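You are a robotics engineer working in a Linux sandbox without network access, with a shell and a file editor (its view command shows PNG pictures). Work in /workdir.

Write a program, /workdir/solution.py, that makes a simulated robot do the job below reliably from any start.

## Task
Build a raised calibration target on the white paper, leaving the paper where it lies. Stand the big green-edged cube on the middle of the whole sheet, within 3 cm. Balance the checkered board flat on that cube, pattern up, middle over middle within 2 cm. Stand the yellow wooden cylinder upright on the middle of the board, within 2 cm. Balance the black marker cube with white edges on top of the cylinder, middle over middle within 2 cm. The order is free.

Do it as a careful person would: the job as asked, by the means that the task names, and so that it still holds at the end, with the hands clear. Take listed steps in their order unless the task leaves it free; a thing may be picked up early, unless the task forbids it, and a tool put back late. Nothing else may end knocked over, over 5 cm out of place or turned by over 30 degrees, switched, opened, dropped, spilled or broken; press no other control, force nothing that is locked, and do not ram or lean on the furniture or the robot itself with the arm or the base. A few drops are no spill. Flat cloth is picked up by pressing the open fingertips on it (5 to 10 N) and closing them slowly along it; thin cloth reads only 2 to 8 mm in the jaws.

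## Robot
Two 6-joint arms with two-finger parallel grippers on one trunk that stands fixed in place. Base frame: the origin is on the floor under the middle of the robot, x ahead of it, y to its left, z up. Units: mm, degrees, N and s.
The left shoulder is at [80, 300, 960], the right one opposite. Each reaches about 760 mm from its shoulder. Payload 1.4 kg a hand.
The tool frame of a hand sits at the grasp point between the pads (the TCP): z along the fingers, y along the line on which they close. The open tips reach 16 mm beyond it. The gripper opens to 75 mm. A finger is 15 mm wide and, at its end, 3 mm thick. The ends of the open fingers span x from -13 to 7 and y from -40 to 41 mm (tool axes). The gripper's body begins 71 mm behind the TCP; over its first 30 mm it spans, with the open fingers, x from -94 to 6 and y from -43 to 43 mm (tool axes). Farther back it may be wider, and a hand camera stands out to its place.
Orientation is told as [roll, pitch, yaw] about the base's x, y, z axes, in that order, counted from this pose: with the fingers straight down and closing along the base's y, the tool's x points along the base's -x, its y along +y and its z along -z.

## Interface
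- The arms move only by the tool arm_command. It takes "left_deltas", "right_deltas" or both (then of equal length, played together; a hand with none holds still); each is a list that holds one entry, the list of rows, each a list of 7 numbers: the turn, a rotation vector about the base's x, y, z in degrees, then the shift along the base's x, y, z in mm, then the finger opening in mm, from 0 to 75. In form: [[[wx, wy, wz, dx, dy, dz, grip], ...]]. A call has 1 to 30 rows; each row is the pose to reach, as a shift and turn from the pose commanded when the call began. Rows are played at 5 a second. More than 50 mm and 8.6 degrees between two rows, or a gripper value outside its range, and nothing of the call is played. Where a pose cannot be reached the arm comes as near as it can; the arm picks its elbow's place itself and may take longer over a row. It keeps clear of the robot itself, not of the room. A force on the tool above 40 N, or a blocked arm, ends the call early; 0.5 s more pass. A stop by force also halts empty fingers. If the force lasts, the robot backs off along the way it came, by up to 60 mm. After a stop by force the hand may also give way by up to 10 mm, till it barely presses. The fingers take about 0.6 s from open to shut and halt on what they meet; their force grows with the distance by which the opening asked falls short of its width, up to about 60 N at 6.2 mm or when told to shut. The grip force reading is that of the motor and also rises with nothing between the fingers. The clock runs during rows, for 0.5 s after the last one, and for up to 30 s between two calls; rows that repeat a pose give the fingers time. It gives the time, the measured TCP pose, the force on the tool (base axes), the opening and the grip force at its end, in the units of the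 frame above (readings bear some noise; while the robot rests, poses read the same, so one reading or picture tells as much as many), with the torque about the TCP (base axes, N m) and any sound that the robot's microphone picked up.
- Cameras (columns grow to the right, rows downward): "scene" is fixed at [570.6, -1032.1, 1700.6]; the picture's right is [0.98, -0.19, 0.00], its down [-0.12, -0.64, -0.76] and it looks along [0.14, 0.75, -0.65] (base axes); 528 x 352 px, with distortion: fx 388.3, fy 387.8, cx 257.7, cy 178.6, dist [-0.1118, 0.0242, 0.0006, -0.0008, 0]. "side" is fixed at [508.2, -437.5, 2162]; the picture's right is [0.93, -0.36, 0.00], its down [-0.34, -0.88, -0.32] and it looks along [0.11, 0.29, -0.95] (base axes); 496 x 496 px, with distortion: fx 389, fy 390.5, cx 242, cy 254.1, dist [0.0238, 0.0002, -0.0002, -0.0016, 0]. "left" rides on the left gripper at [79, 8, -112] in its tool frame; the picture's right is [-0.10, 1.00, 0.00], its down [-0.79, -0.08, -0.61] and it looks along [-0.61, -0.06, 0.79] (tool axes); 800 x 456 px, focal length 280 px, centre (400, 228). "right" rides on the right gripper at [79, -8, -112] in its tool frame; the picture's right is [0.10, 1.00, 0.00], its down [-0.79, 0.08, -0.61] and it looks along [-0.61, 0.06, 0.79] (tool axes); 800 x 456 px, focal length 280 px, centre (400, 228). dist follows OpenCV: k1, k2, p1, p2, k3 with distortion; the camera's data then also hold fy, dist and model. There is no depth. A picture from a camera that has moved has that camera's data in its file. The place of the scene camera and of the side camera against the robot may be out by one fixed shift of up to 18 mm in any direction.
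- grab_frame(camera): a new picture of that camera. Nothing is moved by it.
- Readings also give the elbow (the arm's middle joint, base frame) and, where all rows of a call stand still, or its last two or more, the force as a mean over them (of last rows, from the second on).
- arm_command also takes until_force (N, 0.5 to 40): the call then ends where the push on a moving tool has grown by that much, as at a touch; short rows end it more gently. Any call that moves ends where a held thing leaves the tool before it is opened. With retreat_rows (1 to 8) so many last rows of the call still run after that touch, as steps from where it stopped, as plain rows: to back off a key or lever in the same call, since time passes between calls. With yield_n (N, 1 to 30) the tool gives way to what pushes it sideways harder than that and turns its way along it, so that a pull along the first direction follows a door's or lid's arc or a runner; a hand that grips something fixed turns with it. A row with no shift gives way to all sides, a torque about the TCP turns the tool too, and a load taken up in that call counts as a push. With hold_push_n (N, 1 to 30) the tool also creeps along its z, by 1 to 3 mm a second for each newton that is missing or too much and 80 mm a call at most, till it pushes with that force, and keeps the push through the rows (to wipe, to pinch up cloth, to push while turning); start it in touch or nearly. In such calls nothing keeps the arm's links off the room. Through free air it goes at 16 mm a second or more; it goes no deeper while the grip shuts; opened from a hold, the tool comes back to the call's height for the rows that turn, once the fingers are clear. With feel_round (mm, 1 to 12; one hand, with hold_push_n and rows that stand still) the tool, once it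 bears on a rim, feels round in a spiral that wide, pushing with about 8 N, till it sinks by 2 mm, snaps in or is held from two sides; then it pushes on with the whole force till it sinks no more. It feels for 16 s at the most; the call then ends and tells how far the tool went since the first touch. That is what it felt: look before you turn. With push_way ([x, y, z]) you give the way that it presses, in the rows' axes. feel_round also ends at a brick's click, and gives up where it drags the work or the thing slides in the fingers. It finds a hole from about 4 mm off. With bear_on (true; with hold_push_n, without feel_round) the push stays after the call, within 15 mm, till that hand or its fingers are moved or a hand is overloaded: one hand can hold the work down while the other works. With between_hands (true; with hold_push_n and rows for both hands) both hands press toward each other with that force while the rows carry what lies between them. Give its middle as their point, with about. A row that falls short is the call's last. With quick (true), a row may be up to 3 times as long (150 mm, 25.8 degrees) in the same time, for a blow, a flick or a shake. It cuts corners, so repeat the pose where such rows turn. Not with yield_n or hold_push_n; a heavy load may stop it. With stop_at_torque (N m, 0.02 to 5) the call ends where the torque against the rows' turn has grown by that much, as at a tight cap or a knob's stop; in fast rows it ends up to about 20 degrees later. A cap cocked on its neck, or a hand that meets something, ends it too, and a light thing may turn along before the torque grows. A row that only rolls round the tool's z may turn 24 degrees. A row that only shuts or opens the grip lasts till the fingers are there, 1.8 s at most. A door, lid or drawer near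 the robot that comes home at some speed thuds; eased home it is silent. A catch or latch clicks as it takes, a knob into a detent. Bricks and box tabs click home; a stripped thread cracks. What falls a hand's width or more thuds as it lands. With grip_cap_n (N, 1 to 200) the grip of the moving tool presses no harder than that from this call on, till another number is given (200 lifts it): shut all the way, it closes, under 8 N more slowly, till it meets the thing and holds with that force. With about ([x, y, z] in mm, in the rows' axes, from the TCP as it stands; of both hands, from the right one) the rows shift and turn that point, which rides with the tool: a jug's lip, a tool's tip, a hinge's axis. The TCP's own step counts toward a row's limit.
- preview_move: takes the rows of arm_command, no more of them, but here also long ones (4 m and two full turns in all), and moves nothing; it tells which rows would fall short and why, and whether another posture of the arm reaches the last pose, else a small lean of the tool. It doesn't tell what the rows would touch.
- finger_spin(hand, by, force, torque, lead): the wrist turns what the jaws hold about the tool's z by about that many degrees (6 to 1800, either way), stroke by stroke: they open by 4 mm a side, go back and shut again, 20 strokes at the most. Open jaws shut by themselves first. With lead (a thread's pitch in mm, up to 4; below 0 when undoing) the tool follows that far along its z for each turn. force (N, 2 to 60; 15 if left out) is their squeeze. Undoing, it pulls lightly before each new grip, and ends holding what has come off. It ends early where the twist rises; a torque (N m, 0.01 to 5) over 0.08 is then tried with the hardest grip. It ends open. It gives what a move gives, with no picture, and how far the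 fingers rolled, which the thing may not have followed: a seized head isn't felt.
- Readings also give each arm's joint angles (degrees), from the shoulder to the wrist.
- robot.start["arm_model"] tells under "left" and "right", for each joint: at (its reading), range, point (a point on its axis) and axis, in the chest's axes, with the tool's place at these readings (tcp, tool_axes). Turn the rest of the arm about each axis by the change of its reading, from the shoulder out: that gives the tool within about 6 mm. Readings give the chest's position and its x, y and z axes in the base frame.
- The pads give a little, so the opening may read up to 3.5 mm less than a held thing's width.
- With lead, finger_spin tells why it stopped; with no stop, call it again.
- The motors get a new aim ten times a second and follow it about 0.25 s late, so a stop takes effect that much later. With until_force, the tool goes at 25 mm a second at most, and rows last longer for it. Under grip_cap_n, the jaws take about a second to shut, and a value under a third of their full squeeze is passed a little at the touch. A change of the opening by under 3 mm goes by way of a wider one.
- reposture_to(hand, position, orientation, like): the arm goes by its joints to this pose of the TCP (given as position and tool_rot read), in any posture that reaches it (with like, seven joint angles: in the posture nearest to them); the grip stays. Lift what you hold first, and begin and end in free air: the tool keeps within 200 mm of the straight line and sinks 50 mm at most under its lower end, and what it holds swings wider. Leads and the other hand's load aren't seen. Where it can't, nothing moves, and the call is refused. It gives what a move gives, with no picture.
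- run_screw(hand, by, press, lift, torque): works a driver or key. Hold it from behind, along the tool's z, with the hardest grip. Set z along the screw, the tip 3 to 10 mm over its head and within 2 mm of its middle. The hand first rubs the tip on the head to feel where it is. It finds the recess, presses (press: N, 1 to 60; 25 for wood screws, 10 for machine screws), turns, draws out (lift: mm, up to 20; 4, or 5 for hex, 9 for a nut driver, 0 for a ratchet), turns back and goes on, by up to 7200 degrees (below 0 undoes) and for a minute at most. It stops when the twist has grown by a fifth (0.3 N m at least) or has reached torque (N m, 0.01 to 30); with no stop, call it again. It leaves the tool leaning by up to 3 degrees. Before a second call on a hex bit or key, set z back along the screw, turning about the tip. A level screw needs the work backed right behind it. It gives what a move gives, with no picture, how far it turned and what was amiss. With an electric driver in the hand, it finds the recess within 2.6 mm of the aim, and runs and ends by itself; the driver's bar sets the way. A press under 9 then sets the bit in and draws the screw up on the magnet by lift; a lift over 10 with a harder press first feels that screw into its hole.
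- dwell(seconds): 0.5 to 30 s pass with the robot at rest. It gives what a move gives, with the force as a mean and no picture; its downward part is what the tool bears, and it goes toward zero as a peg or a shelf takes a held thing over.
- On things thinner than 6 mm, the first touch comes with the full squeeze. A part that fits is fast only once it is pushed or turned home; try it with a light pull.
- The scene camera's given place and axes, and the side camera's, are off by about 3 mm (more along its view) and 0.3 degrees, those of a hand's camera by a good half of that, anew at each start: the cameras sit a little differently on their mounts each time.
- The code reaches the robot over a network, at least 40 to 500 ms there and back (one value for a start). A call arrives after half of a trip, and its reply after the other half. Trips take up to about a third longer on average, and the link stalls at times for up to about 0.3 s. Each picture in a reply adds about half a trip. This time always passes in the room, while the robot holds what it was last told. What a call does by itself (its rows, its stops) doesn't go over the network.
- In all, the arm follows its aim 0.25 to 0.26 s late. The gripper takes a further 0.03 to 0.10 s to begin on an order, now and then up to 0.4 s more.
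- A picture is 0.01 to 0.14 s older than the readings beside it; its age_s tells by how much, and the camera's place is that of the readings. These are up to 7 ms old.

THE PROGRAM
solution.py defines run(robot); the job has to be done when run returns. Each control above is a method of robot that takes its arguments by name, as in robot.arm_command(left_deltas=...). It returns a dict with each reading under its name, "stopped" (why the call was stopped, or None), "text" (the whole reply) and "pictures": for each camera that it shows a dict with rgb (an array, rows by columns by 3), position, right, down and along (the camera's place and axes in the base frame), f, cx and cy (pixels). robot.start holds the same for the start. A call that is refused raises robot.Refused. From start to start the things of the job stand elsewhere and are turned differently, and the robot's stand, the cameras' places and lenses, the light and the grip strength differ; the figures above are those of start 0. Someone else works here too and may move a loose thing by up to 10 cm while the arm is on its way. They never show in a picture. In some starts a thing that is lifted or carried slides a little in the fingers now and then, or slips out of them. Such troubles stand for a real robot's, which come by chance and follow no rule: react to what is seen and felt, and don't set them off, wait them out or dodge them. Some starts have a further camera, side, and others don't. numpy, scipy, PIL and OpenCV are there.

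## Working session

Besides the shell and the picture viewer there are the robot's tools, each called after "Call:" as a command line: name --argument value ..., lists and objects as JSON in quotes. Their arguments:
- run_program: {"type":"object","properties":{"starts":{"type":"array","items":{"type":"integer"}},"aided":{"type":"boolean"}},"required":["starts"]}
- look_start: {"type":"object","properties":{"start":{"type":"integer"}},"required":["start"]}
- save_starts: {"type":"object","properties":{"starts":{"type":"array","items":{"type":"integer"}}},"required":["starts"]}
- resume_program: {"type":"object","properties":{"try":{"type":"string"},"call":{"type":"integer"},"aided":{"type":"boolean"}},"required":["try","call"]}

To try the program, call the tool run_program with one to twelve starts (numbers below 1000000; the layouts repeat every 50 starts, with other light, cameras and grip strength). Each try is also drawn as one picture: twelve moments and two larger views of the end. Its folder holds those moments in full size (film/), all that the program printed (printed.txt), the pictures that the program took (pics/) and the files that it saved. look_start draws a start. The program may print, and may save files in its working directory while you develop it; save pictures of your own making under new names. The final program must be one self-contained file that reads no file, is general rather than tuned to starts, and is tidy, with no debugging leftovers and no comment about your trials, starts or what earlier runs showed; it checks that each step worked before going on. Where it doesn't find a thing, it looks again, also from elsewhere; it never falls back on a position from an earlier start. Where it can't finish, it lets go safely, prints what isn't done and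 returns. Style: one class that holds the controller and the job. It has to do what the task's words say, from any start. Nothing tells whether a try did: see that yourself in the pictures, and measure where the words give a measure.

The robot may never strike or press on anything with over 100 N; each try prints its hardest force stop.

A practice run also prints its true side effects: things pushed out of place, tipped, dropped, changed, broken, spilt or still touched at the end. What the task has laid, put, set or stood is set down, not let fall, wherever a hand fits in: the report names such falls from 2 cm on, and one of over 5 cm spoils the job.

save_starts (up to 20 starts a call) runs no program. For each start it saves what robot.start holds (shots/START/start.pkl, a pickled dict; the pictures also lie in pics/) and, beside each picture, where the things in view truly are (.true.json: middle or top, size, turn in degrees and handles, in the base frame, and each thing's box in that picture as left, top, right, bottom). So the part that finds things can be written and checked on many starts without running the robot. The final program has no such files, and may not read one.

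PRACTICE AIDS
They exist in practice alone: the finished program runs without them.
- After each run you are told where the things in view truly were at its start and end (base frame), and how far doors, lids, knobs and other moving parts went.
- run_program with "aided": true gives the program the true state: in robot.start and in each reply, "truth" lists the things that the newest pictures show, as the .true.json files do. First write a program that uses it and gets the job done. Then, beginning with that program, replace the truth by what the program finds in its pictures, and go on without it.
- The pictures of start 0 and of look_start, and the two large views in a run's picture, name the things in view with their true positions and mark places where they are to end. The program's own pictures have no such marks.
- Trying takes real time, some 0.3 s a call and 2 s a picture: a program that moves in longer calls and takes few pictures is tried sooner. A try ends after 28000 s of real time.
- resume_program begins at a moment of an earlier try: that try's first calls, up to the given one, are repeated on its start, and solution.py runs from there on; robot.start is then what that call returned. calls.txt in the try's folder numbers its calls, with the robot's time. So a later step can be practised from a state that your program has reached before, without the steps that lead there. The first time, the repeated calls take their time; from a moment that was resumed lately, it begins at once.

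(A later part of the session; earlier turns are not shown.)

```bash
cd /workdir/dev; cat p3_sense.py
```

```text
# ---------------------------------------------------------------- the controller and the job

class TowerBuilder:
    """Finds the things, keeps the arms calibrated, and stacks the four layers."""

    def __init__(self, robot):
        self.robot = robot
        self.note(robot.start)
        self.command = dict(self.measured)
        self.opening = dict.fromkeys(SIDE, OPEN)
        self.sag = {hand: np.zeros(6) for hand in SIDE}
        self.mount = {hand: inverse(self.measured[hand]) @ picture_pose(robot.start["pictures"][hand])
                      for hand in SIDE}
        self.errors = {hand: np.zeros(len(ARM_SPREAD)) for hand in SIDE}
        self.covariance = np.diag(np.r_[ARM_SPREAD, ARM_SPREAD, np.ones(6 * len(SIZE))] ** 2)
        self.things = {}
        self.held = {}
        self.doubted = set()
        self.fallen = set()
        self.alarms = dict.fromkeys(SIZE, 0)
        self.edge = NEAREST_EDGE
        self.random = np.random.default_rng(0)
        self.unrest = 0.0
        self.relays = dict.fromkeys(LAYERS, 0)
        self.placings = dict.fromkeys(LAYERS, 0)
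        self.failed_placings = 0

    # ------------------------------------------------------------ where the arms are

    def note(self, reply):
        self.reading = reply
        self.measured = {hand: read_pose(reply, hand) for hand in SIDE}

    def joints(self, hand):
        return arm_joints(inverse(FOOT[hand]) @ self.measured[hand])

    def width(self, hand):
        return self.reading[f"{hand}_gripper_width"]

    def links(self, hand, joints, errors=None):
        """True poses of elbow, forearm's end, wrist and tool at these joint readings."""
        errors = self.errors[hand] if errors is None else errors
        foot = nudged(FOOT[hand], errors[BASE])
        return [foot @ frame for frame in arm_frames(joints + errors[ZEROS] + errors[PLAY])]

    def tool(self, hand):
        return self.links(hand, self.joints(hand))[-1]

    def camera(self, hand, joints, errors):
        return self.links(hand, joints, errors)[-1] @ nudged(self.mount[hand], errors[MOUNT])

    def joints_for(self, hand, tool):
        """The joint readings at which the tool truly has this pose."""
        errors = self.errors[hand]
        return arm_joints(inverse(nudged(FOOT[hand], errors[BASE])) @ tool) - errors[ZEROS] - errors[PLAY]

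    # ------------------------------------------------------------ where the things are

    def scene(self):
        """The poses of all known things, those in a hand included."""
        return {**self.things, **{name: self.tool(hand) @ inverse(grip)
                                  for hand, (name, grip) in self.held.items()}}

    def level_under(self, name, pose):
        """The height of what a thing at this pose rests on."""
        level = BENCH_Z
        for other, lower in self.things.items():
            probe = np.r_[pose[:2, 3], lower[2, 3]]
            if other != name and lower[2, 3] < pose[2, 3] - 20 and thing_distance(other, lower, probe) < 3:
                level = max(level, top_of(other, lower))
        return level

    def resting(self, name, pose):
        """The nearest pose in which the thing stands flat, or the cylinder lies, on what is under it."""
        pose = likest(name, pose, np.eye(4))
        if name == "cylinder" and tilt(pose) > 45:
            turn = about("z", bearing(pose[:3, 2])) @ about("y", 90)
        else:
            turn = about("z", bearing(pose[:3, 0]))
        return shift([*pose[:2, 3], self.level_under(name, pose) - bottom_of(name, turn)]) @ turn

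    def forget(self, slot, spread):
        self.covariance[slot, :] = self.covariance[:, slot] = 0
        self.covariance[slot, slot] = np.diag(np.square(spread))

    def assume(self, name, pose, spread):
        self.things[name] = pose
        self.forget(SLOT[name], spread)

    def loosen(self, hand, kept, fresh):
        """Lets the joints sit anew in their play: a part of the old error is kept, and fresh variance comes in."""
        start = SLOT[hand].start
        self.errors[hand][PLAY] *= kept
        play = slice(start + PLAY.start, start + PLAY.stop)
        self.covariance[play, :] *= kept
        self.covariance[:, play] *= kept
        self.covariance[play, play] += np.diag(ARM_SPREAD[PLAY] ** 2) * fresh

    def sensitivity(self, view, name, pose):
        """How the pose at which a thing is seen changes with the filter's state."""
        matrix = np.zeros((6, len(self.covariance)))
        matrix[:, SLOT[name]] = np.eye(6)
        matrix[:, SLOT[view["hand"]]] = -view["drift"]
        matrix[:3, SLOT[view["hand"]]] -= np.radians(
            np.cross(view["drift"][3:].T, pose[:3, 3] - view["pose"][:3, 3])).T
        return matrix

    def fuse(self, view, name, fit):
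        """Kalman update with one fit; False if it does not agree with what is known."""
        pose = self.things[name]
        seen = step_between(pose, likest(name, fit["pose"], pose))
        ray = pose[:3, 3] - view["pose"][:3, 3]
        noise = np.linalg.inv(fit["information"] + np.eye(6) * 1e-4) * 2 + np.diag(FIT_FLOOR[name] ** 2)
        noise[:3, :3] += np.outer(ray, ray) * (FIT_FLOOR[name][0] * 0.01) ** 2
        matrix = self.sensitivity(view, name, pose)
        weight = np.linalg.inv(matrix @ self.covariance @ matrix.T + noise)
        if seen @ weight @ seen > 28:
            return False
        gain = self.covariance @ matrix.T @ weight
        change, keep = gain @ seen, np.eye(len(gain)) - gain @ matrix
        self.covariance = keep @ self.covariance @ keep.T + gain @ noise @ gain.T
        for hand in SIDE:
            self.errors[hand] += change[SLOT[hand]]
        self.things = {other: nudged(pose, change[SLOT[other]]) for other, pose in self.things.items()}
        return True

    def adopt(self, view, name, fit):
        """Takes a fit as the new place of a thing: resting if that agrees, else as it is seen."""
        before = dict(self.things), self.covariance.copy()
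        self.assume(name, self.resting(name, fit["pose"]), ANYWHERE_FLAT)
        for play in (0, 20):
            self.loosen(view["hand"], 1, play)
            if self.fuse(view, name, fit):
                return True
        if name != "paper" and convincing(fit, 0.9) and bottom_of(name, fit["pose"]) > BENCH_Z - 4:
            self.assume(name, fit["pose"], ANYWHERE)
            return self.fuse(view, name, fit)
        self.things, self.covariance = before
        return False

    def expected_spread(self, view, name, pose, own):
        """Covariance of the pose at which a thing should appear, given its own spread."""
        matrix = self.sensitivity(view, name, pose)
        matrix[:, SLOT[name]] = 0
        return matrix @ self.covariance @ matrix.T + np.diag(np.square(own))

    def track(self, view, name):
        """Fits a thing near the pose at which it is expected."""
        pose = self.things[name]
        spread = self.expected_spread(view, name, pose, [3, 3, 1, 1, 1, 3])
        scale = view["f"] / max(distance(pose, view["pose"]), 80)
        reach = 2.5 * scale * np.sqrt(np.diag(spread)[:3].max())
        fits = [fit_pose(view, name, pose, spread, pixels) for pixels in (4, max(reach, 9))]
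        return best_fit(fits, 0.7)

    def track_held(self, view, holder):
        """Fits a thing between the pads, where it can only slide or swivel. False if it is not seen."""
        (name, grip), tool = self.held[holder], self.tool(holder)
        pose = tool @ inverse(grip)
        if judge_pose(view, name, pose)["length"] < 50:
            return False
        axes = np.kron(np.eye(2), tool[:3, :3])
        firm = [4, 1.5, 4, 0.3, 0.3, 0.3] if holder == view["hand"] else [5, 4, 5, 1.5, 2, 1.5]
        spreads = [axes @ np.diag(np.square(firm) + [0, 0, 0, 0, swivel ** 2, 0]) @ axes.T for swivel in (0, 6)]
        best = None
        for slide in range(0, 31, 6):
            steps = {(x, 0, z, 0, 0, 0) for x, z in product(range(-slide, slide + 1, 6), repeat=2)
                     if max(abs(x), abs(z)) == slide}
            fits = [fit_pose(view, name, nudged(pose, axes @ step), spread, 9)
                    for step, spread in product(steps, spreads)]
            for fit in fits[1::2]:
                if fit:
                    fit["merit"] -= 0.15
            best = best_fit([best, *fits], 0.7)
            if slide >= 6 and convincing(best, 0.85):
                break
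        if best:
            self.held[holder] = name, inverse(likest(name, best["pose"], pose)) @ tool
        return best is not None

    def search(self, view, name):
        """Fits a thing to each patch of its colour, wherever it may have come to rest."""
        levels = [BENCH_Z] + [top_of(other, pose) for other, pose in self.things.items()
                              if other in LAYERS and name in LAYERS[LAYERS.index(other) + 1:][:2]]
        fits = []
        for level, turns, channel in product(levels, RESTING_TURNS[name], BLOB_CHANNELS[name]):
            for place in blob_middles(view, name, channel, level - bottom_of(name, turns[0])):
                if any(thing_distance(other, pose, place) < 5 for other, pose in view["things"].items()
                       if other not in (name, "paper")):
                    continue
                for guess in shift(place) @ turns:
                    spread = self.expected_spread(view, name, guess, [25, 25, 2, 2, 2, 15])
                    fits.append(fit_pose(view, name, guess, spread, 30))
        best = best_fit(fits, 0.4)
        if best and name == "board":
            spread = self.expected_spread(view, name, best["pose"], [4, 4, 2, 2, 2, 3])
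            fits += [fit_pose(view, name, best["pose"] @ step, spread, 4) for step in CHECKER_ALIASES]
        best = best_fit(fits, 0.8)
        return best if best and part_in_sight(view, name, best["pose"]) > 0.6 else None

    def take_view(self, hand):
        """A new picture of a hand's camera, with the way its pose depends on the arm's errors."""
        picture = self.robot.grab_frame(camera=hand)["pictures"][hand]
        self.measured[hand] = picture_pose(picture) @ inverse(self.mount[hand])
        self.loosen(hand, 0.5, 3 if hand in self.held else 0.75)
        view = make_view(picture, self.mount[hand], self.width(hand))
        joints, errors = self.joints(hand), self.errors[hand]
        camera = self.camera(hand, joints, errors)
        view.update(hand=hand, pose=camera, drift=np.array(
            [step_between(camera, self.camera(hand, joints, errors + step)) * 10
             for step in np.eye(len(errors)) * 0.1]).T)
        mask_spheres(view, *self.spheres(OTHER[hand], self.joints(OTHER[hand]), self.width(OTHER[hand])))
        return view

    def look(self, hand, *wanted):
        """Takes a picture and updates all that it shows. Gives the names of the things seen."""
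        view = self.take_view(hand)
        joints, errors, wanted = self.joints(hand), self.errors[hand], {*wanted, *self.doubted}
        holders = {name: holder for holder, (name, _) in self.held.items()}
        seen = set()
        for name in sorted(SIZE, key=lambda name: (name in holders, name not in self.things)):
            view["pose"], view["things"] = self.camera(hand, joints, errors), self.scene()
            known = name in self.things
            fit = self.track(view, name) if known else None
            if name in holders:
                if self.track_held(view, holders[name]):
                    seen.add(name)
            elif fit and self.fuse(view, name, fit):
                seen.add(name)
            elif fit or not known or name in wanted or part_in_sight(view, name, self.things[name]) > 0.7:
                fit = best_fit([fit, self.search(view, name)], 0.8)
                if fit and self.adopt(view, name, fit):
                    seen.add(name)
                elif known and name not in self.doubted and self.alarms[name] < 3 \
                        and vacated(view, name, self.things[name]):
                    self.alarms[name] += 1
                    self.doubted.add(name)
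        view["pose"], view["things"] = self.camera(hand, joints, errors), self.scene()
        edge = find_front_edge(view) if seen - set(holders) and "board" in view["things"] else None
        if edge is not None and ("edge" in wanted or abs(edge - self.edge) < 8):
            self.edge = edge
            seen.add("edge")
        self.doubted -= seen
        return seen
```

```bash
cd /workdir/dev; cat p4_plan.py
```

```text
    # ------------------------------------------------------------ room to move

    def spheres(self, hand, joints, opening):
        """Middles and radii of spheres that cover hand and forearm."""
        _, forearm, wrist, tool = self.links(hand, joints)
        finger = FINGER_SPHERES + [0, opening / 2, 0, 0]
        parts = [(tool, np.vstack([finger, finger * [1, -1, 1, 1], BODY_SPHERES, CAMERA_SPHERE[hand]])),
                 (wrist, WRIST_SPHERES), (forearm, FOREARM_SPHERES)]
        return (np.concatenate([carry_points(frame, part[:, :3]) for frame, part in parts], axis=-2),
                np.concatenate([part[:, 3] for _, part in parts]))

    def world(self, hand, without=(), parked=False):
        """The obstacles for a hand: things by their names, and the other arm as a few big spheres."""
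        other = OTHER[hand]
        own = self.held.get(hand, [None])[0]
        world = {name: pose for name, pose in self.scene().items() if name not in (*without, own, "paper")}
        elbow, forearm, _, tool = self.links(other, PARKED[other] if parked else self.joints(other))
        world["arm"] = np.vstack([carry_points(frame, points) for frame, points in (
            (tool, HAND_OUTLINE), (forearm, FOREARM_SPHERES[:, :3]),
            (elbow, np.outer([-90, -180, -270], [0, 0, 1])))])
        return world

    def room(self, points, world):
        """The distance from each point to the nearest obstacle."""
        outside = np.stack([self.edge - points[..., 0], points[..., 2] - BENCH_Z], axis=-1)
        room = np.minimum(np.linalg.norm(np.maximum(outside, 0), axis=-1) + np.minimum(outside.max(axis=-1), 0),
                          box_distance(points - PLATFORM_MIDDLE, PLATFORM_HALF))
        if not room.size:
            return room
        low, high = points.reshape(-1, 3).min(axis=0), points.reshape(-1, 3).max(axis=0)
        for name, pose in world.items():
            for middle in pose if name == "arm" else [pose[:3, 3]]:
                if box_distance(middle - (low + high) / 2, (high - low) / 2) < 200:
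                    room = np.minimum(room, np.linalg.norm(points - middle, axis=-1) - ARM_BERTH if name == "arm"
                                      else thing_distance(name, pose, points))
        return room

    def clearance(self, hand, joints, opening, world):
        points, radii = self.spheres(hand, joints, opening)
        return (self.room(points, world) - radii).min(axis=-1)

    def ease(self, hand, stations, opening, world):
        """How well the hand can pass through these tool poses (first axis): 0 is the limit, 1 ample."""
        joints = self.joints_for(hand, np.asarray(stations))
        ease = joint_margin(joints).min(axis=0) / 6
        some = ease > 0
        ease[some] = np.minimum(ease[some], self.clearance(hand, joints[:, some], opening, world).min(axis=0) / 12)
        return np.minimum(ease, 1) + 0.04 * np.clip(ease, 0, 4)

    def grip_ease(self, hand, name, tools, world):
        """The ease of taking or leaving a thing at these tool poses."""
        stations = tools, tools @ rise(-BACK_OFF), rise(LIFT) @ tools
        return self.ease(hand, stations, APPROACH_WIDTH[name], world)

    # ------------------------------------------------------------ choosing grips

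    def pick_options(self, hand, name, pose, grips, world):
        """For each grip, the ease of the best way to take the thing with it, and that tool pose."""
        if name == "board":
            tools = pose @ grips
            level = np.cross([0, 0, 1], tools[:, :3, 2])
            dips = np.array([0, 7, 14, 21])
            turns = Rotation.from_rotvec(np.multiply.outer(dips, level).reshape(-1, 3), degrees=True)
            tools = np.tile(tools, (len(dips), 1, 1, 1))
            tools[..., :3, :3] = turns.as_matrix().reshape(len(dips), -1, 3, 3) @ tools[..., :3, :3]
            extra, firmness = 0.008 * dips[:, None], np.inf
        else:
            # The closing jaws turn a lying cylinder straight, so they may meet it askew.
            frames = alike_frames(name, pose)
            skews = [0, -10, 10, -20, 20, -30, 30] if name == "cylinder" and tilt(frames[0]) > 45 else [0]
            askew = np.array([nudged(frame, [0, 0, 0, 0, 0, skew]) for frame in frames for skew in skews])
            tools = askew[:, None] @ grips
            extra = 0.006 * np.tile(np.abs(skews), len(frames))[:, None]
            # A shallow grip reaches farther but holds less well, so it never counts as easy.
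            firmness = 0.2 - thing_distance(name, np.eye(4), grips[:, :3, 3]) / 16
        ease = self.grip_ease(hand, name, tools, world) - extra
        return np.minimum(ease.max(axis=0), firmness), tools[ease.argmax(axis=0), np.arange(len(grips))]

    def place_options(self, hand, name, targets, grips, world):
        """For each grip, the ease of the best of these target poses, and that pose."""
        room, points = np.full(len(targets), np.inf), carry_points(targets, skin(name))
        for other, pose in world.items():
            if other != "arm":
                under = (other == SUPPORT[name]) & (targets[:, 2, 3] > top_of(other, pose) + 5)
                room = np.minimum(room, np.where(under, np.inf, thing_distance(other, pose, points).min(axis=1)))
        ease = self.grip_ease(hand, name, targets[:, None] @ grips, world)
        ease = np.where(room[:, None] < 14, np.minimum(ease, (room[:, None] - 4) / 12), ease)
        return ease.max(axis=0), targets[ease.argmax(axis=0)]

    def tower_targets(self, name):
        """The poses, in every turn, that a layer may have in the tower."""
        lower = ("paper",) + LAYERS[:LAYERS.index(name)]
        base = [each for each in lower if each == "paper" or self.offset(each) < np.inf][-1]
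        place = self.things[base][:2, 3]
        if base == "paper":
            way = min((foot[:2, 3] - place for foot in FOOT.values()), key=np.linalg.norm)
            place = place + way * np.clip(np.linalg.norm(way) - 675, 0, 17) / np.linalg.norm(way)
        return standing(name, place, np.arange(0, 360, 8), BENCH_Z + sum(SIZE[each][2] for each in lower))

    def free_spots(self, name, keep_off=()):
        """Places on the bare bench where a cube or the cylinder can be left."""
        spots = np.array(list(product(self.edge + np.array([50, 90, 140, 200]), range(-400, 330, 45), [BENCH_Z])))
        for other, pose in self.things.items():
            if other != name:
                level = np.column_stack([spots[:, :2], np.full(len(spots), pose[2, 3])])
                spots = spots[thing_distance(other, pose, level) > (40 if other == "paper" else 70)]
        for point in keep_off:
            spots = spots[np.linalg.norm(spots + [0, 0, 40] - point, axis=1) > 90]
        return spots

    def spare_places(self, name):
        """Poses in which a layer can be left beside the tower; the board must overhang the edge."""
        if name == "board":
            spots, turns = [(self.edge + FOOTHOLD, y, BENCH_Z) for y in range(-400, 401, 40)], range(0, 360, 90)
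        else:
            spots, turns = self.free_spots(name), range(0, 360, 30)
        return np.concatenate([standing(name, spot, turns, BENCH_Z) for spot in spots])

    def plan_move(self, name, pose, targets, without=()):
        """The best hand and grip to bring a thing from a pose to one of the targets."""
        plans = [{"ease": -1.0, "merit": -9.0}]
        grips, costs = GRIPS[name]
        for hand in SIDE:
            world = self.world(hand, (name, *without), parked=True)
            pick, tools = self.pick_options(hand, name, pose, grips, world)
            some = np.flatnonzero(pick > 0)
            if len(some):
                place, goals = self.place_options(hand, name, targets, grips[some], world)
                ease = np.minimum(pick[some], place)
                merit = ease + 0.1 * (pick[some] + place) - costs[some] - (ease < LEAST_EASE)
                merit += self.random.normal(0, self.unrest, len(some))
                best = merit.argmax()
                tool, grip = tools[some[best]], grips[some[best]]
                plans.append({"ease": ease[best], "merit": merit[best], "hand": hand, "name": name, "tool": tool,
                              "grip": grip, "targets": targets, "stations": [tool, goals[best] @ grip]})
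        return max(plans, key=lambda plan: plan["merit"])

    def plan_relay(self, name, without=(), keep_off=()):
        """A move to the free spot and turn from which a thing can best go on to the tower."""
        pose, spots, grips = self.things[name], self.free_spots(name, keep_off), GRIPS[name][0]
        lying = tilt(likest(name, pose, np.eye(4))) > 45
        plans = [{"ease": -1.0, "merit": -9.0}]
        for turns in RESTING_TURNS[name][:1 + lying] if len(spots) else []:
            frames = np.array([alike_frames(name, rise(-bottom_of(name, turn)) @ turn) for turn in turns])
            frames = shift(spots)[:, None, None] @ frames[:, ::2 if frames.shape[1] > 4 else 1]
            legs = np.full((2, len(spots), len(turns)), -1.0)
            for hand in SIDE:
                world = self.world(hand, (name, *without), parked=True)
                ends = (self.pick_options(hand, name, pose, grips, world)[0],
                        self.place_options(hand, name, self.tower_targets(name), grips, world)[0])
                for leg, end in zip(legs, ends):
                    some = np.flatnonzero(end > max(0.7 * end.max(), 0))
                    for index in some[::len(some) // 14 + 1]:
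                        ease = self.grip_ease(hand, name, frames @ grips[index], world).max(axis=-1)
                        np.maximum(leg, np.minimum(ease, end[index]), out=leg)
            merit = legs.min(axis=0) + 0.1 * legs.sum(axis=0) + 0.0005 * np.minimum(spots[:, :1] - self.edge, 100)
            merit -= 0.0002 * np.linalg.norm(spots - pose[:3, 3], axis=1)[:, None]
            best = np.unravel_index(merit.argmax(), merit.shape)
            plan = self.plan_move(name, pose, alike_frames(name, frames[best][0]), without)
            onward = self.plan_move(name, frames[best][0], self.tower_targets(name), without)
            plans.append({**plan, "ease": min(plan["ease"], onward["ease"]), "merit": merit[best], "relay": True})
        return max(plans, key=lambda plan: plan["merit"])

    def plan_pull(self, without=()):
        """The best stroke to draw the board over the front edge, with the fingertips behind its far side."""
        pose = self.things["board"]
        sides = pose @ about("z", range(0, 360, 90)) @ shift([(75, 0, -9), (55, 0, -9)] * 2)
        start = sides[sides[:, 0, 0].argmax()]
        end = shift([self.edge + FOOTHOLD + np.linalg.norm((inverse(pose) @ start)[:2, 3]), pose[1, 3], BENCH_Z])
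        goal = end @ inverse(start) @ pose
        onward = self.plan_move("board", goal, self.tower_targets("board"), without)
        sweep = carry_points(straight_line(pose, goal, 15), skin("board")[1::2])
        choices = np.array(list(product(range(10, 56, 3), (0, -15, 15))))
        plans = []
        for hand in SIDE:
            world = self.world(hand, ("board", *without), parked=True)
            strokes = np.array([[hook_pose(side, *choice, gap) for choice in choices]
                                for side, gap in ((start, HOOK_GAP), (end, 0))])
            ease = self.ease(hand, np.vstack([rise(7) @ strokes, rise(HOOK_LIFT) @ strokes]), OPEN, world)
            ease = np.minimum(ease, min(onward["ease"] + 0.2, self.room(sweep, world).min() / 10))
            merit = ease - 0.004 * choices[:, 0] - 0.005 * np.abs(choices[:, 1])
            best = merit.argmax()
            plans.append({"ease": ease[best], "merit": merit[best], "hand": hand, "name": "board",
                          "stroke": strokes[:, best], "swept": sweep.reshape(-1, 3),
                          "stations": [*strokes[:, best], *onward.get("stations", [])]})
        return max(plans, key=lambda plan: plan["merit"])

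    def ease_to_beat(self, plan, name):
        """What a detour has to promise against a plan; if the plan will do, more with each relay of the thing."""
        return plan["ease"] + 0.1 + 0.3 * self.relays[name] * (plan["ease"] >= LEAST_EASE)

    def plan_layer(self, name, without=()):
        """The next step that brings a layer nearer to its place."""
        pose = self.things[name]
        plan = self.plan_move(name, pose, self.tower_targets(name), without)
        if plan["ease"] > 0.7:
            return plan
        if name != "board":
            detour = self.plan_relay(name, without)
        elif pose[0, 3] > self.edge + FOOTHOLD + 3 and pose[2, 3] < BENCH_Z + 14:
            detour = self.plan_pull(without)
        else:
            return plan
        return detour if detour["ease"] > self.ease_to_beat(plan, name) else plan

    def plan_step(self, name):
        """As plan_layer, but a layer that rests on this one or is in the way is moved aside first."""
        if self.burden(name):
            while self.burden(name):
                name = self.burden(name)
            return {**self.plan_move(name, self.things[name], self.spare_places(name)), "relay": True}
        plan = self.plan_layer(name)
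        later = LAYERS[LAYERS.index(name) + 1:]
        blockers = [(other,) for other in later if other != "board"] + [("cylinder", "marker")] * (len(later) > 1)
        for without in blockers if plan["ease"] < 0.6 else []:
            freed = self.plan_layer(name, without)
            if freed["ease"] > max(self.ease_to_beat(plan, without[0]) + 0.2, 0.3):
                keep_off = [*carry_points(np.array(freed["stations"]), HAND_OUTLINE).reshape(-1, 3),
                            *freed.get("swept", [])]
                clearing = self.plan_relay(without[0], keep_off=keep_off)
                if clearing["ease"] > 0.2:
                    return clearing
        return plan

    # ------------------------------------------------------------ choosing viewpoints and routes

    def viewpoint(self, hand, point):
        """Joint angles from which the hand's camera sees a point well, and what that view costs."""
        outward = bearing(point - FOOT[hand][:3, 3])
        turn, pitch, reach = np.array(list(product(range(-60, 61, 15), range(0, 81, 8), (200, 250, 310, 390, 490)))).T
        tools = pointing(outward + turn, pitch)
        cameras = point - reach[:, None] * (tools[:, :3, :3] @ SIGHT)
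        tools[:, :3, 3] = cameras - tools[:, :3, :3] @ self.mount[hand][:3, 3]
        joints, world = self.joints_for(hand, tools), self.world(hand)
        points, radii = self.spheres(hand, joints, OPEN)
        height = (points[..., 2] - radii).min(axis=1) - BENCH_Z
        room = (self.room(points, world) - radii).min(axis=1)
        rays = point + np.linspace(0.4, 1, 7)[:, None, None] * (cameras - point)
        cost = (reach / 250 + (pitch / 55) ** 2 + np.abs(turn) / 200
                + np.abs(joints - self.joints(hand)).max(axis=1) / 200
                + 2 * (self.room(rays, world).min(axis=0) < 25) + self.random.normal(0, 8 * self.unrest, len(turn)))
        cost[(joint_margin(joints) < 3) | (height < 100) | (room < 45)] = np.inf
        return joints[cost.argmin()], cost.min()

    def overhead(self, hand, tool):
        """Joint angles high over a tool pose, but no higher than the way down to it is free."""
        joints = within_limits(self.joints_for(hand, rise(np.arange(0, 61, 10)) @ tool))
        room = self.clearance(hand, joints, self.width(hand), self.world(hand))
        return joints[np.minimum.accumulate(room) >= min(room[0], 12) - 2][-1]

    def laden_clearance(self, hand, joints, world):
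        """The clearance of the hand and of what it holds."""
        room = self.clearance(hand, joints, self.width(hand), world)
        if hand in self.held:
            name, grip = self.held[hand]
            poses = self.links(hand, joints)[-1] @ inverse(grip)
            room = np.minimum(room, self.room(carry_points(poses, skin(name)), world).min(axis=-1))
        return room

    def low_way(self, hand, start, goal):
        """Stops along the direct way, as low as there is room, so that a held thing has little way to fall."""
        tools, lifts = self.links(hand, np.linspace(start, goal, 20))[-1], np.arange(180, -240, -5)
        world = self.world(hand)
        del world["arm"]
        room = self.laden_clearance(hand, self.joints_for(hand, rise(lifts)[:, None] @ tools), world)
        floor = tools[:, 2, 3] + lifts[(room < BERTH).argmax(axis=0)] + 8
        apart = np.linalg.norm(tools[:, None, :2, 3] - tools[:, :2, 3], axis=-1)
        floor = (floor - 1.2 * np.maximum(apart - 20, 0)).max(axis=1)
        heights = np.minimum(np.maximum.accumulate(floor), np.maximum.accumulate(floor[::-1])[::-1])
        return within_limits(self.joints_for(hand, rise(heights - tools[:, 2, 3]) @ tools))

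    def route(self, hand, goal):
        """A free joint path to the goal, or None: direct or low if that keeps clear, else higher or nearer the body."""
        start, world = self.joints(hand), self.world(hand)
        ends = self.links(hand, np.array([start, goal]))[-1]
        inward = FOOT[hand][:3, 3] - ends[:, :3, 3]
        inward *= [1, 1, 0] / np.linalg.norm(inward[:, :2], axis=1)[:, None]
        detours = [within_limits(self.joints_for(hand, shift(inward * back + [0, 0, up]) @ ends))
                   for back in (0, 70, 160) for up in (25, 55, 100, 160, 230)]
        options = [[]] + detours + [[PARKED[hand]]] + [[a, PARKED[hand], b] for a, b in detours[2::5]]
        if hand in self.held:
            options.insert(1, self.low_way(hand, start, goal))
        best, best_slack = None, -np.inf
        for stops in options:
            path = joint_path(start, *stops, goal)
            tools, room = self.links(hand, path)[-1], self.laden_clearance(hand, path, world)
            gone = np.r_[0, np.linalg.norm(np.diff(tools[:, :3, 3], axis=0), axis=1).cumsum()]
            wanted = np.minimum(np.minimum(room[0] + 0.1 * gone, room[-1] + 0.1 * (gone[-1] - gone)), BERTH)
            slack = (room - wanted).min()
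            if slack > -3:
                return path
            if slack > best_slack and room.min() > min(5, room[0] - 1, room[-1] - 1):
                best, best_slack = path, slack
        return best
```

```bash
cd /workdir/dev; cat p5_move.py p6_job.py
```

```text
    # ------------------------------------------------------------ moving

    def play(self, hand, poses, openings):
        """Sends poses (as the arm reads them) and finger openings as one call. Gives what went wrong, if anything."""
        rows = [[*map(float, np.roll(step_between(self.command[hand], pose), 3)), float(opening)]
                for pose, opening in zip(poses, openings)]
        try:
            self.note(self.robot.arm_command(**{f"{hand}_deltas": [rows]}))
        except self.robot.Refused as refusal:
            return f"was refused a move ({refusal})"
        self.command[hand], self.opening[hand] = poses[-1], openings[-1]
        trouble = self.reading["stopped"] or ("fell short" if "out of reach" in self.reading["text"] else None)
        if trouble:
            # The robot now counts on from about where the hand is; a load has drawn it down since.
            joints, lag = self.joints(hand), joint_lag(self.joints(hand))
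            self.sag[hand] *= hand in self.held and self.holds(hand, self.held[hand][0])
            drop = self.sag[hand] - np.clip(self.sag[hand], -lag, lag)
            self.command[hand] = FOOT[hand] @ arm_frames(joints + drop)[-1]
            self.restate(hand, self.command[hand])
        return trouble

    def restate(self, hand, pose):
        """Commands a nearby pose outright, not as a step, so that robot and program agree on it again."""
        turn = Rotation.from_matrix((pose @ FINGERS_DOWN)[:3, :3]).as_euler("xyz", degrees=True)
        try:
            self.note(self.robot.reposture_to(hand=hand, position=pose[:3, 3].tolist(), orientation=turn.tolist(),
                                              like=list(self.reading[f"{hand}_joint angles"])))
        except self.robot.Refused:
            return
        self.command[hand] = self.measured[hand] if self.reading["stopped"] else pose

    def joint_aims(self, hand, path, bearing_load):
        """The commands that drive the arm along a joint path, and those that just keep it at each point.

        The first lead each joint by its lag and by its sag under the load; on a short way, a joint
        that is seen to trail farther keeps that lead. The second let friction bear a part of a
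        heavy load, as the robot takes too wide a gap at the end of a call for a blocked arm.
        """
        first = arm_joints(inverse(FOOT[hand]) @ self.command[hand])
        lead, lag = first - self.sag[hand] - path[0], joint_lag(path[-1])
        most = lag + (1.2 if np.abs(path - path[0]).max() < 20 else 0)
        low, high = np.clip(lead, -most, -lag), np.clip(lead, lag, most)
        sags = load_sag(path, *self.held[hand]) if bearing_load and hand in self.held else 0 * path
        driving = [first]
        for before, joints, sag in zip(path, path[1:], sags[1:]):
            lead = np.clip(lead + 8 * (joints - before), low, high)
            driving.append(joints + lead + sag)
        self.sag[hand] = sags[-1]
        heavy = (np.abs(sags) > lag) & (np.abs(sags).sum(axis=1, keepdims=True) > 3.5)
        keeping = np.where(heavy, path + sags - 0.9 * lag * np.sign(sags), driving)
        return np.clip([driving, keeping], JOINT_LOW + 0.3, JOINT_HIGH - 0.3)

    def follow(self, hand, path, speed, bearing_load=True):
        """Moves along a joint path, starting and ending gently, and lets the arm come to rest."""
        aims = self.joint_aims(hand, path, bearing_load)
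        poses = arm_frames(aims[0])[-1]
        steps = np.array([step_between(a, b) for a, b in zip(poses, poses[1:])])
        rows = np.max([np.linalg.norm(steps[:, :3], axis=1) / speed,
                       np.linalg.norm(steps[:, 3:], axis=1) / (2 + speed / 8),
                       np.abs(np.diff(aims[0], axis=0)).max(axis=1) / (2 + speed / 6)], axis=0)
        rows = np.r_[0, rows.cumsum()]
        count = int(rows[-1]) + 3
        pace = np.minimum(np.minimum(np.arange(count) + 1, count - np.arange(count)) / 3, 1)
        pace = np.r_[pace, 0, 0].cumsum()
        aims = np.apply_along_axis(lambda angles: np.interp(pace / pace[-1] * rows[-1], rows, angles), 1, aims)
        driving, keeping = FOOT[hand] @ arm_frames(aims)[-1]
        for part in np.array_split(range(len(driving)), len(driving) // 29 + 1):
            poses = [*driving[part], keeping[part[-1]]]
            trouble = self.play(hand, poses, [self.opening[hand]] * len(poses))
            if trouble and "blocked" in trouble and hand in self.held:
                # Sag under a load can pass for a block; the arm is free if it gets there after all.
                self.restate(hand, driving[part[-1]])
                trouble = trouble if distance(self.measured[hand], poses[-1]) > 45 else None
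            if trouble:
                raise RuntimeError(f"the {hand} hand {trouble}")

    def travel(self, hand, goal, may_clear=True):
        """Goes through free air; the other hand makes way if it has to."""
        path = self.route(hand, goal)
        if path is None and may_clear and OTHER[hand] not in self.held:
            self.travel(OTHER[hand], PARKED[OTHER[hand]], may_clear=False)
            path = self.route(hand, goal)
        if path is None:
            raise RuntimeError(f"no free way for the {hand} hand")
        self.follow(hand, path, CARRYING if hand in self.held else FAST)

    def glide(self, hand, tool, speed, bearing_load=True):
        """Moves the tool in a straight line."""
        path = self.joints_for(hand, straight_line(self.tool(hand), tool, 3))
        self.follow(hand, np.vstack([self.joints(hand), within_limits(path[1:])]), speed, bearing_load)

    def glide_exactly(self, hand, tool, speed, tolerance=2.5):
        """Glides and corrects until the tool is there."""
        for _ in range(4):
            self.glide(hand, tool, speed)
            miss = step_between(self.tool(hand), tool)
            if np.linalg.norm(miss[:3]) > 15:
                raise RuntimeError(f"the {hand} hand is held up")
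            if np.linalg.norm(miss[:3]) < tolerance and np.linalg.norm(miss[3:]) < 1.5:
                return

    def set_fingers(self, hand, *openings):
        """Takes the fingers through these openings; if the call is cut short, straight to the last."""
        for rows in (openings, openings[-1:] * 4):
            trouble = self.play(hand, [self.command[hand]] * len(rows), rows)
            if not trouble:
                return
        raise RuntimeError(f"the {hand} hand {trouble}")

    def withdraw(self, hand):
        """Opens an empty hand and takes it out from among the things, backward or upward."""
        if self.opening[hand] == 0:
            self.set_fingers(hand, *np.linspace(self.width(hand), 50, 5).clip(0, OPEN)[1:])
        world, tool = self.world(hand), self.tool(hand)
        if self.clearance(hand, self.joints(hand), self.width(hand), world) < 25:
            ends = [rise(up) @ tool @ rise(-back) for up, back in ((0, BACK_OFF), (BACK_OFF, 0), (30, 30))]
            ways = np.array([[nudged(tool, step_between(tool, end) * part) for end in ends]
                             for part in np.linspace(0.2, 1, 5)])
            ease = np.mean([self.ease(hand, [stations], self.width(hand), world) for stations in ways], axis=0)
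            self.glide(hand, ends[ease.argmax()], SLOW)

    def park(self, hand):
        if np.abs(self.joints(hand) - PARKED[hand]).max() > 4:
            self.travel(hand, PARKED[hand])

    # ------------------------------------------------------------ finding things

    def look_at(self, point, *wanted, hands=SIDE):
        """Looks at a point with the free hand that sees it best. Gives the names of the things seen."""
        views = {hand: self.viewpoint(hand, point) for hand in hands if hand not in self.held}
        hand = min(views, key=lambda hand: views[hand][1], default=None)
        if hand is None or views[hand][1] == np.inf:
            return set()
        self.travel(hand, views[hand][0])
        return self.look(hand, *wanted)

    def sweep(self, wanted, points):
        """Looks at one point after the other until the wanted things have been seen."""
        missing = set(wanted)
        for point in points:
            if missing:
                missing -= self.look_at(np.array([*point, BENCH_Z + 20][:3]), *missing)
        return missing

    def find(self, name):
        """Looks for a thing where it should be, then round about, then all over the bench."""
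        near = [self.things[name][:3, 3]] if name in self.things else []
        near += [place[:2] + step for place in near for step in ((0, 0), (-90, 0), (0, 110), (0, -110), (110, 0))]
        if self.sweep([name], near + SEARCH_POINTS):
            self.things.pop(name, None)
            raise RuntimeError(f"the {LABEL[name]} is not to be seen")

    def find_edge(self):
        """Measures the bench's front edge, beside the board."""
        nearest = min(pose[0, 3] for pose in self.things.values())
        for ahead, aside in product((0, 50, -50), (0, 120, -80)):
            x = self.edge + 20 if self.edge > NEAREST_EDGE else nearest - 20
            if "edge" in self.look_at(np.array([x - ahead, self.things["board"][1, 3] + aside, BENCH_Z]), "edge"):
                return
        raise RuntimeError("the bench's front edge is not to be seen")

    def survey(self):
        """Raises the hands, then calibrates both arms while they look the bench over."""
        for hand in SIDE:
            self.glide(hand, rise(110) @ self.tool(hand), FAST)
            self.follow(hand, joint_path(self.joints(hand), PARKED[hand]), FAST)
        for hand, side in SIDE.items():
            for x, y in SURVEY_POINTS:
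                self.look_at(np.array([x, y * side, BENCH_Z]), hands=[hand])
            self.park(hand)

    # ------------------------------------------------------------ handling things

    def holds(self, hand, name):
        return -7 < self.width(hand) - GRIP_WIDTH[name] < 6

    def has_moved(self, name, before, tolerance=8):
        step = step_between(before, likest(name, self.things[name], before))
        return max(np.linalg.norm(step[:3]), 1.3 * np.linalg.norm(step[3:])) > tolerance

    def disturbed(self, name, before):
        """Whether the thing, or any other, has left the pose that it has in the scene `before`."""
        return bool(self.doubted) or any(self.has_moved(other, pose, 8 if other == name else 20)
                                         for other, pose in before.items())

    def following(self, name, before):
        """The motion that takes a thing from where it was thought to be to where it is."""
        return likest(name, self.things[name], before) @ inverse(before)

    def close_in(self, hand, name, opening, standoff, tool):
        """Comes down to a thing in stages, looking at each. If anything has been moved, it goes back: False."""
        before, way_back = dict(self.things), []
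        self.park(OTHER[hand])
        self.set_fingers(hand, opening)
        self.travel(hand, self.overhead(hand, standoff))
        if name not in self.look(hand, name):
            if name not in self.look_at(before[name][:3, 3], name, hands=[OTHER[hand]]):
                self.doubted.add(name)
                raise RuntimeError(f"the {LABEL[name]} is not where it was")
            self.park(OTHER[hand])
        for station, tolerance in ((standoff, 4), (tool, 2.5)):
            if not self.disturbed(name, before):
                way_back.insert(0, self.tool(hand))
                self.glide_exactly(hand, self.following(name, before[name]) @ station, SLOW, tolerance)
                self.look(hand, name)
        if not self.disturbed(name, before):
            return True
        for station in way_back:
            self.glide(hand, station, SLOW)
        return False

    def pull_board(self, plan):
        """Draws the board over the front edge."""
        hand, (start, end) = plan["hand"], plan["stroke"]
        hooked = inverse(start @ shift([HOOK_GAP, 0, 0])) @ self.things["board"]
        if not self.close_in(hand, "board", OPEN, rise(18) @ start, start):
            return
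        for tool in [shift([LAST_PULL, 0, 0]) @ end] * (distance(start, end) > 2 * LAST_PULL) + [end]:
            self.glide_exactly(hand, tool, SLOW, 3.5)
            expected = self.resting("board", tool @ hooked)
            self.assume("board", expected, [10, 10, 0.4, 0.25, 0.25, 6])
            if "board" not in self.look(hand, "board") or self.has_moved("board", expected, 20):
                break
        self.doubted.add("board")
        unhooked = shift([6, 0, 2]) @ self.tool(hand)
        self.glide(hand, unhooked, SLOW)
        self.glide(hand, rise(HOOK_LIFT) @ unhooked, SLOW)
        self.find_edge()

    def pick(self, plan):
        """Takes a thing and lifts it; False if something has been moved and the plan is out of date."""
        hand, name, tool = plan["hand"], plan["name"], plan["tool"]
        if not self.close_in(hand, name, APPROACH_WIDTH[name], tool @ rise(10 - BACK_OFF), tool):
            return False
        seat = inverse(self.tool(hand)) @ likest(name, self.things[name], tool @ inverse(plan["grip"]))
        hold = inverse(plan["grip"])
        hold[[0, 2], 3] = seat[[0, 2], 3]
        self.set_fingers(hand, *np.linspace(APPROACH_WIDTH[name], GRIP_WIDTH[name] - 8, 6)[1:], 0, 0)
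        self.held[hand] = name, inverse(hold)
        del self.things[name]
        sunk = max(BENCH_Z - bottom_of(name, self.scene()[name]), 0)
        self.glide(hand, rise(LIFT + sunk) @ self.tool(hand), SLOW)
        if not self.holds(hand, name):
            raise RuntimeError(f"the {LABEL[name]} is not in the fingers")
        return True

    def check_grip(self, hand, *wanted):
        """Sees how the thing sits in the fingers; the other hand looks for what this one cannot see."""
        name = self.held[hand][0]
        if not self.holds(hand, name):
            raise RuntimeError(f"the {LABEL[name]} has left the fingers")
        missing = {name, *wanted} - self.look(hand, *wanted)
        if missing:
            point = self.scene()[name][:3, 3] - [0, 0, 0 if name in missing else 40]
            missing -= self.look_at(point, *wanted, hands=[OTHER[hand]])
        return missing

    def aim(self, hand, targets):
        """The target on which the thing is easiest to set down as it is held, a little aslant if need be."""
        name, grip = self.held[hand]
        axis, leans = ("x", [0, -7, 7, -14, 14, -21, 21]) if name == "board" else ("y", [0, -4, 4])
        grips = grip @ about(axis, leans)
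        ease, poses = self.place_options(hand, name, targets, grips, self.world(hand, parked=True))
        best = np.argmax(np.minimum(ease, 0.3) - 0.015 * np.abs(leans) + (ease > 0))
        return poses[best] @ grips[best] @ inverse(grip) if ease[best] > 0 else None

    def place(self, hand, spare_places=None):
        """Sets the held thing down on the tower or on one of the spare places."""
        name, on_tower = self.held[hand][0], spare_places is None
        wanted, target = [SUPPORT[name]] * on_tower, None
        self.park(OTHER[hand])
        for turn in range(5):
            options = self.tower_targets(name) if on_tower else spare_places
            if turn:
                options = options[[np.argmin([np.linalg.norm(step_between(target, each)) for each in options])]]
            target = self.aim(hand, options)
            if target is None:
                raise RuntimeError(f"the {LABEL[name]} cannot be set down as it is held")
            miss = step_between(self.scene()[name], rise(HOVER) @ target)
            if turn > 1 and np.hypot(*miss[:2]) < 5 and np.linalg.norm(miss[3:]) < 3 or turn == 4:
                break
            if not turn:
                self.travel(hand, within_limits(self.joints_for(hand, rise(LIFT) @ target @ self.held[hand][1])))
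            elif np.hypot(*miss[:2]) < 30:
                self.glide_exactly(hand, rise(HOVER) @ target @ self.held[hand][1], SLOW, 4)
            else:
                raise RuntimeError(f"the place for the {LABEL[name]} has moved")
            missing = self.check_grip(hand, *([] if turn else wanted))
            if missing - {name} or (on_tower and self.next_layer() != name):
                self.doubted.update(wanted)
                raise RuntimeError(f"the {LABEL[SUPPORT[name]]} is not where it was")
        self.set_down(hand, target)
        (self.placings if on_tower else self.relays)[name] += 1

    def set_down(self, hand, target):
        """Lowers the held thing, lets what is under it take its weight, lets go and draws back."""
        name, grip = self.held[hand]
        self.glide(hand, rise(-1.5) @ target @ grip, CREEPING)
        self.glide(hand, self.tool(hand), CREEPING, bearing_load=False)
        if self.scene()[name][2, 3] > target[2, 3] + 5:
            self.glide(hand, target @ grip, CREEPING, bearing_load=False)
        pose = self.scene()[name]
        self.set_fingers(hand, *np.linspace(GRIP_WIDTH[name] - 2, APPROACH_WIDTH[name], 5), APPROACH_WIDTH[name])
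        del self.held[hand]
        self.assume(name, self.resting(name, pose), [4, 4, 0.4, 0.25, 0.25, 4])
        self.doubted.add(name)
        self.fallen.discard(name)
        self.failed_placings = 0
        self.glide(hand, self.tool(hand) @ rise(-BACK_OFF), SLOW)
        self.look(hand)

    # ------------------------------------------------------------ the job

    def burden(self, name):
        """The layer that rests on a thing, if there is one."""
        lower = self.things[name]
        for other, pose in self.things.items():
            if other in LAYERS and other != name and abs(bottom_of(other, pose) - top_of(name, lower)) < 6 \
                    and thing_distance(name, lower, np.r_[pose[:2, 3], lower[2, 3]]) < 3:
                return other
        return None

    def offset(self, name):
        """How far a layer is from the middle of its support; infinite if it does not stand on it."""
        below = SUPPORT.get(name)
        if name not in self.things or below not in self.things:
            return np.inf
        pose, support = likest(name, self.things[name], np.eye(4)), self.things[below]
        offset = float(np.hypot(*(pose - support)[:2, 3]))
        stands = tilt(pose) < 8 and abs(bottom_of(name, pose) - top_of(below, support)) < 6 and offset < 60
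        return offset if stands and (below == "paper" or self.offset(below) < np.inf) else np.inf

    def next_layer(self):
        """The lowest layer that was not set down well enough; the limit is tighter while it is bare."""
        in_hand = [name for name, _ in self.held.values()]
        for name, upper in zip(LAYERS, LAYERS[1:] + (None,)):
            lenient = upper in in_hand or self.offset(upper) < np.inf or self.placings[name] > 2
            if name in self.fallen or self.offset(name) > (ALLOWED_OFFSET if lenient else WANTED_OFFSET)[name]:
                return name
        return None

    def resume_placing(self, hand, next_layer):
        """Goes on with a thing that is still held; after several failures it is put aside for a new grip."""
        name = self.held[hand][0]
        spare_places = self.spare_places(name)
        due = name == next_layer and self.aim(hand, self.tower_targets(name)) is not None
        regrip = self.failed_placings > 2 and self.aim(hand, spare_places) is not None
        if self.failed_placings > 4:
            self.let_go(hand)
        else:
            self.place(hand, None if due and not regrip else spare_places)

    def work(self):
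        """Does one step; False when nothing is left to do."""
        in_hand = [name for name, _ in self.held.values()]
        for name in (*reversed(LAYERS), "paper", "blue"):
            if name in self.things:
                if name in self.doubted and not self.burden(name):
                    self.find(name)
            elif name not in (*in_hand, "blue"):
                self.find(name)
        self.doubted.clear()
        if self.edge == NEAREST_EDGE:
            self.find_edge()
        name = self.next_layer()
        if self.held:
            self.resume_placing(next(iter(self.held)), name)
            return True
        if name is None:
            return False
        plan = self.plan_step(name)
        if plan["ease"] < LEAST_EASE:
            self.fallen.discard(name)
            raise RuntimeError(f"no way to take the {LABEL[name]}")
        if "stroke" in plan:
            self.pull_board(plan)
        elif self.pick(plan):
            self.place(plan["hand"], plan["targets"] if plan.get("relay") else None)
        return True

    def recover(self):
        """After a setback: notes what has left the fingers, draws the hands back and doubts the tower."""
        self.unrest = min(self.unrest + 0.015, 0.1)
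        for hand, (name, _) in list(self.held.items()):
            pose = self.scene()[name]
            if not self.holds(hand, name):
                del self.held[hand]
                self.assume(name, self.resting(name, pose), ANYWHERE_FLAT)
                self.doubted.add(name)
                self.fallen.add(name)
            else:
                self.failed_placings += 1
                if bottom_of(name, pose) < self.level_under(name, pose) + LIFT - 10:
                    self.glide(hand, rise(LIFT - 10) @ self.tool(hand), SLOW)
        if not self.held:
            self.doubted |= {name for name in LAYERS if self.offset(name) < np.inf}
        for step, hand in product((self.withdraw, self.park), SIDE):
            if hand not in self.held:
                self.attempt(step, hand)

    def attempt(self, step, *arguments):
        """Runs a step; gives None and tells why if it meets a setback."""
        try:
            return step(*arguments) is not False
        except (RuntimeError, ValueError, cv2.error, self.robot.Refused) as trouble:
            print(f"Setback: {trouble}.")
            return None

    def let_go(self, hand):
        """Leaves a held thing on a spare place or, failing that, on what is under it well behind the edge."""
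        if hand in self.held:
            self.attempt(self.place, hand, self.spare_places(self.held[hand][0]))
        if hand in self.held:
            name, grip = self.held[hand]
            pose = self.scene()[name]
            pose[0, 3] = max(pose[0, 3], self.edge + 2 * FOOTHOLD)
            self.glide_exactly(hand, pose @ grip, SLOW, 8)
            self.set_down(hand, rise(self.level_under(name, pose) - bottom_of(name, pose)) @ pose)

    def build(self):
        """Works until a last look shows the tower finished, or until nothing helps any more."""
        self.attempt(self.survey)
        checked, setbacks = False, 0
        for _ in range(45):
            busy = self.attempt(self.work)
            if busy is None:
                setbacks += 1
                self.attempt(self.recover)
            if setbacks > 14 or (busy is False and checked):
                break
            checked = busy is False
            if checked:
                self.doubted.update(LAYERS)
        for step, hand in product((self.let_go, self.withdraw, self.park), SIDE):
            self.attempt(step, hand)
        self.report()

    def report(self):
        for name in LAYERS:
            offset, below = self.offset(name), LABEL[SUPPORT[name]]
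            if offset == np.inf:
                print(f"Not done: the {LABEL[name]} is not stacked on the {below}.")
            else:
                verdict = "Done" if offset <= ALLOWED_OFFSET[name] else "Not done"
                print(f"{verdict}: the {LABEL[name]} is {offset:.0f} mm from the middle of the {below}.")


def run(robot):
    TowerBuilder(robot).build()
```

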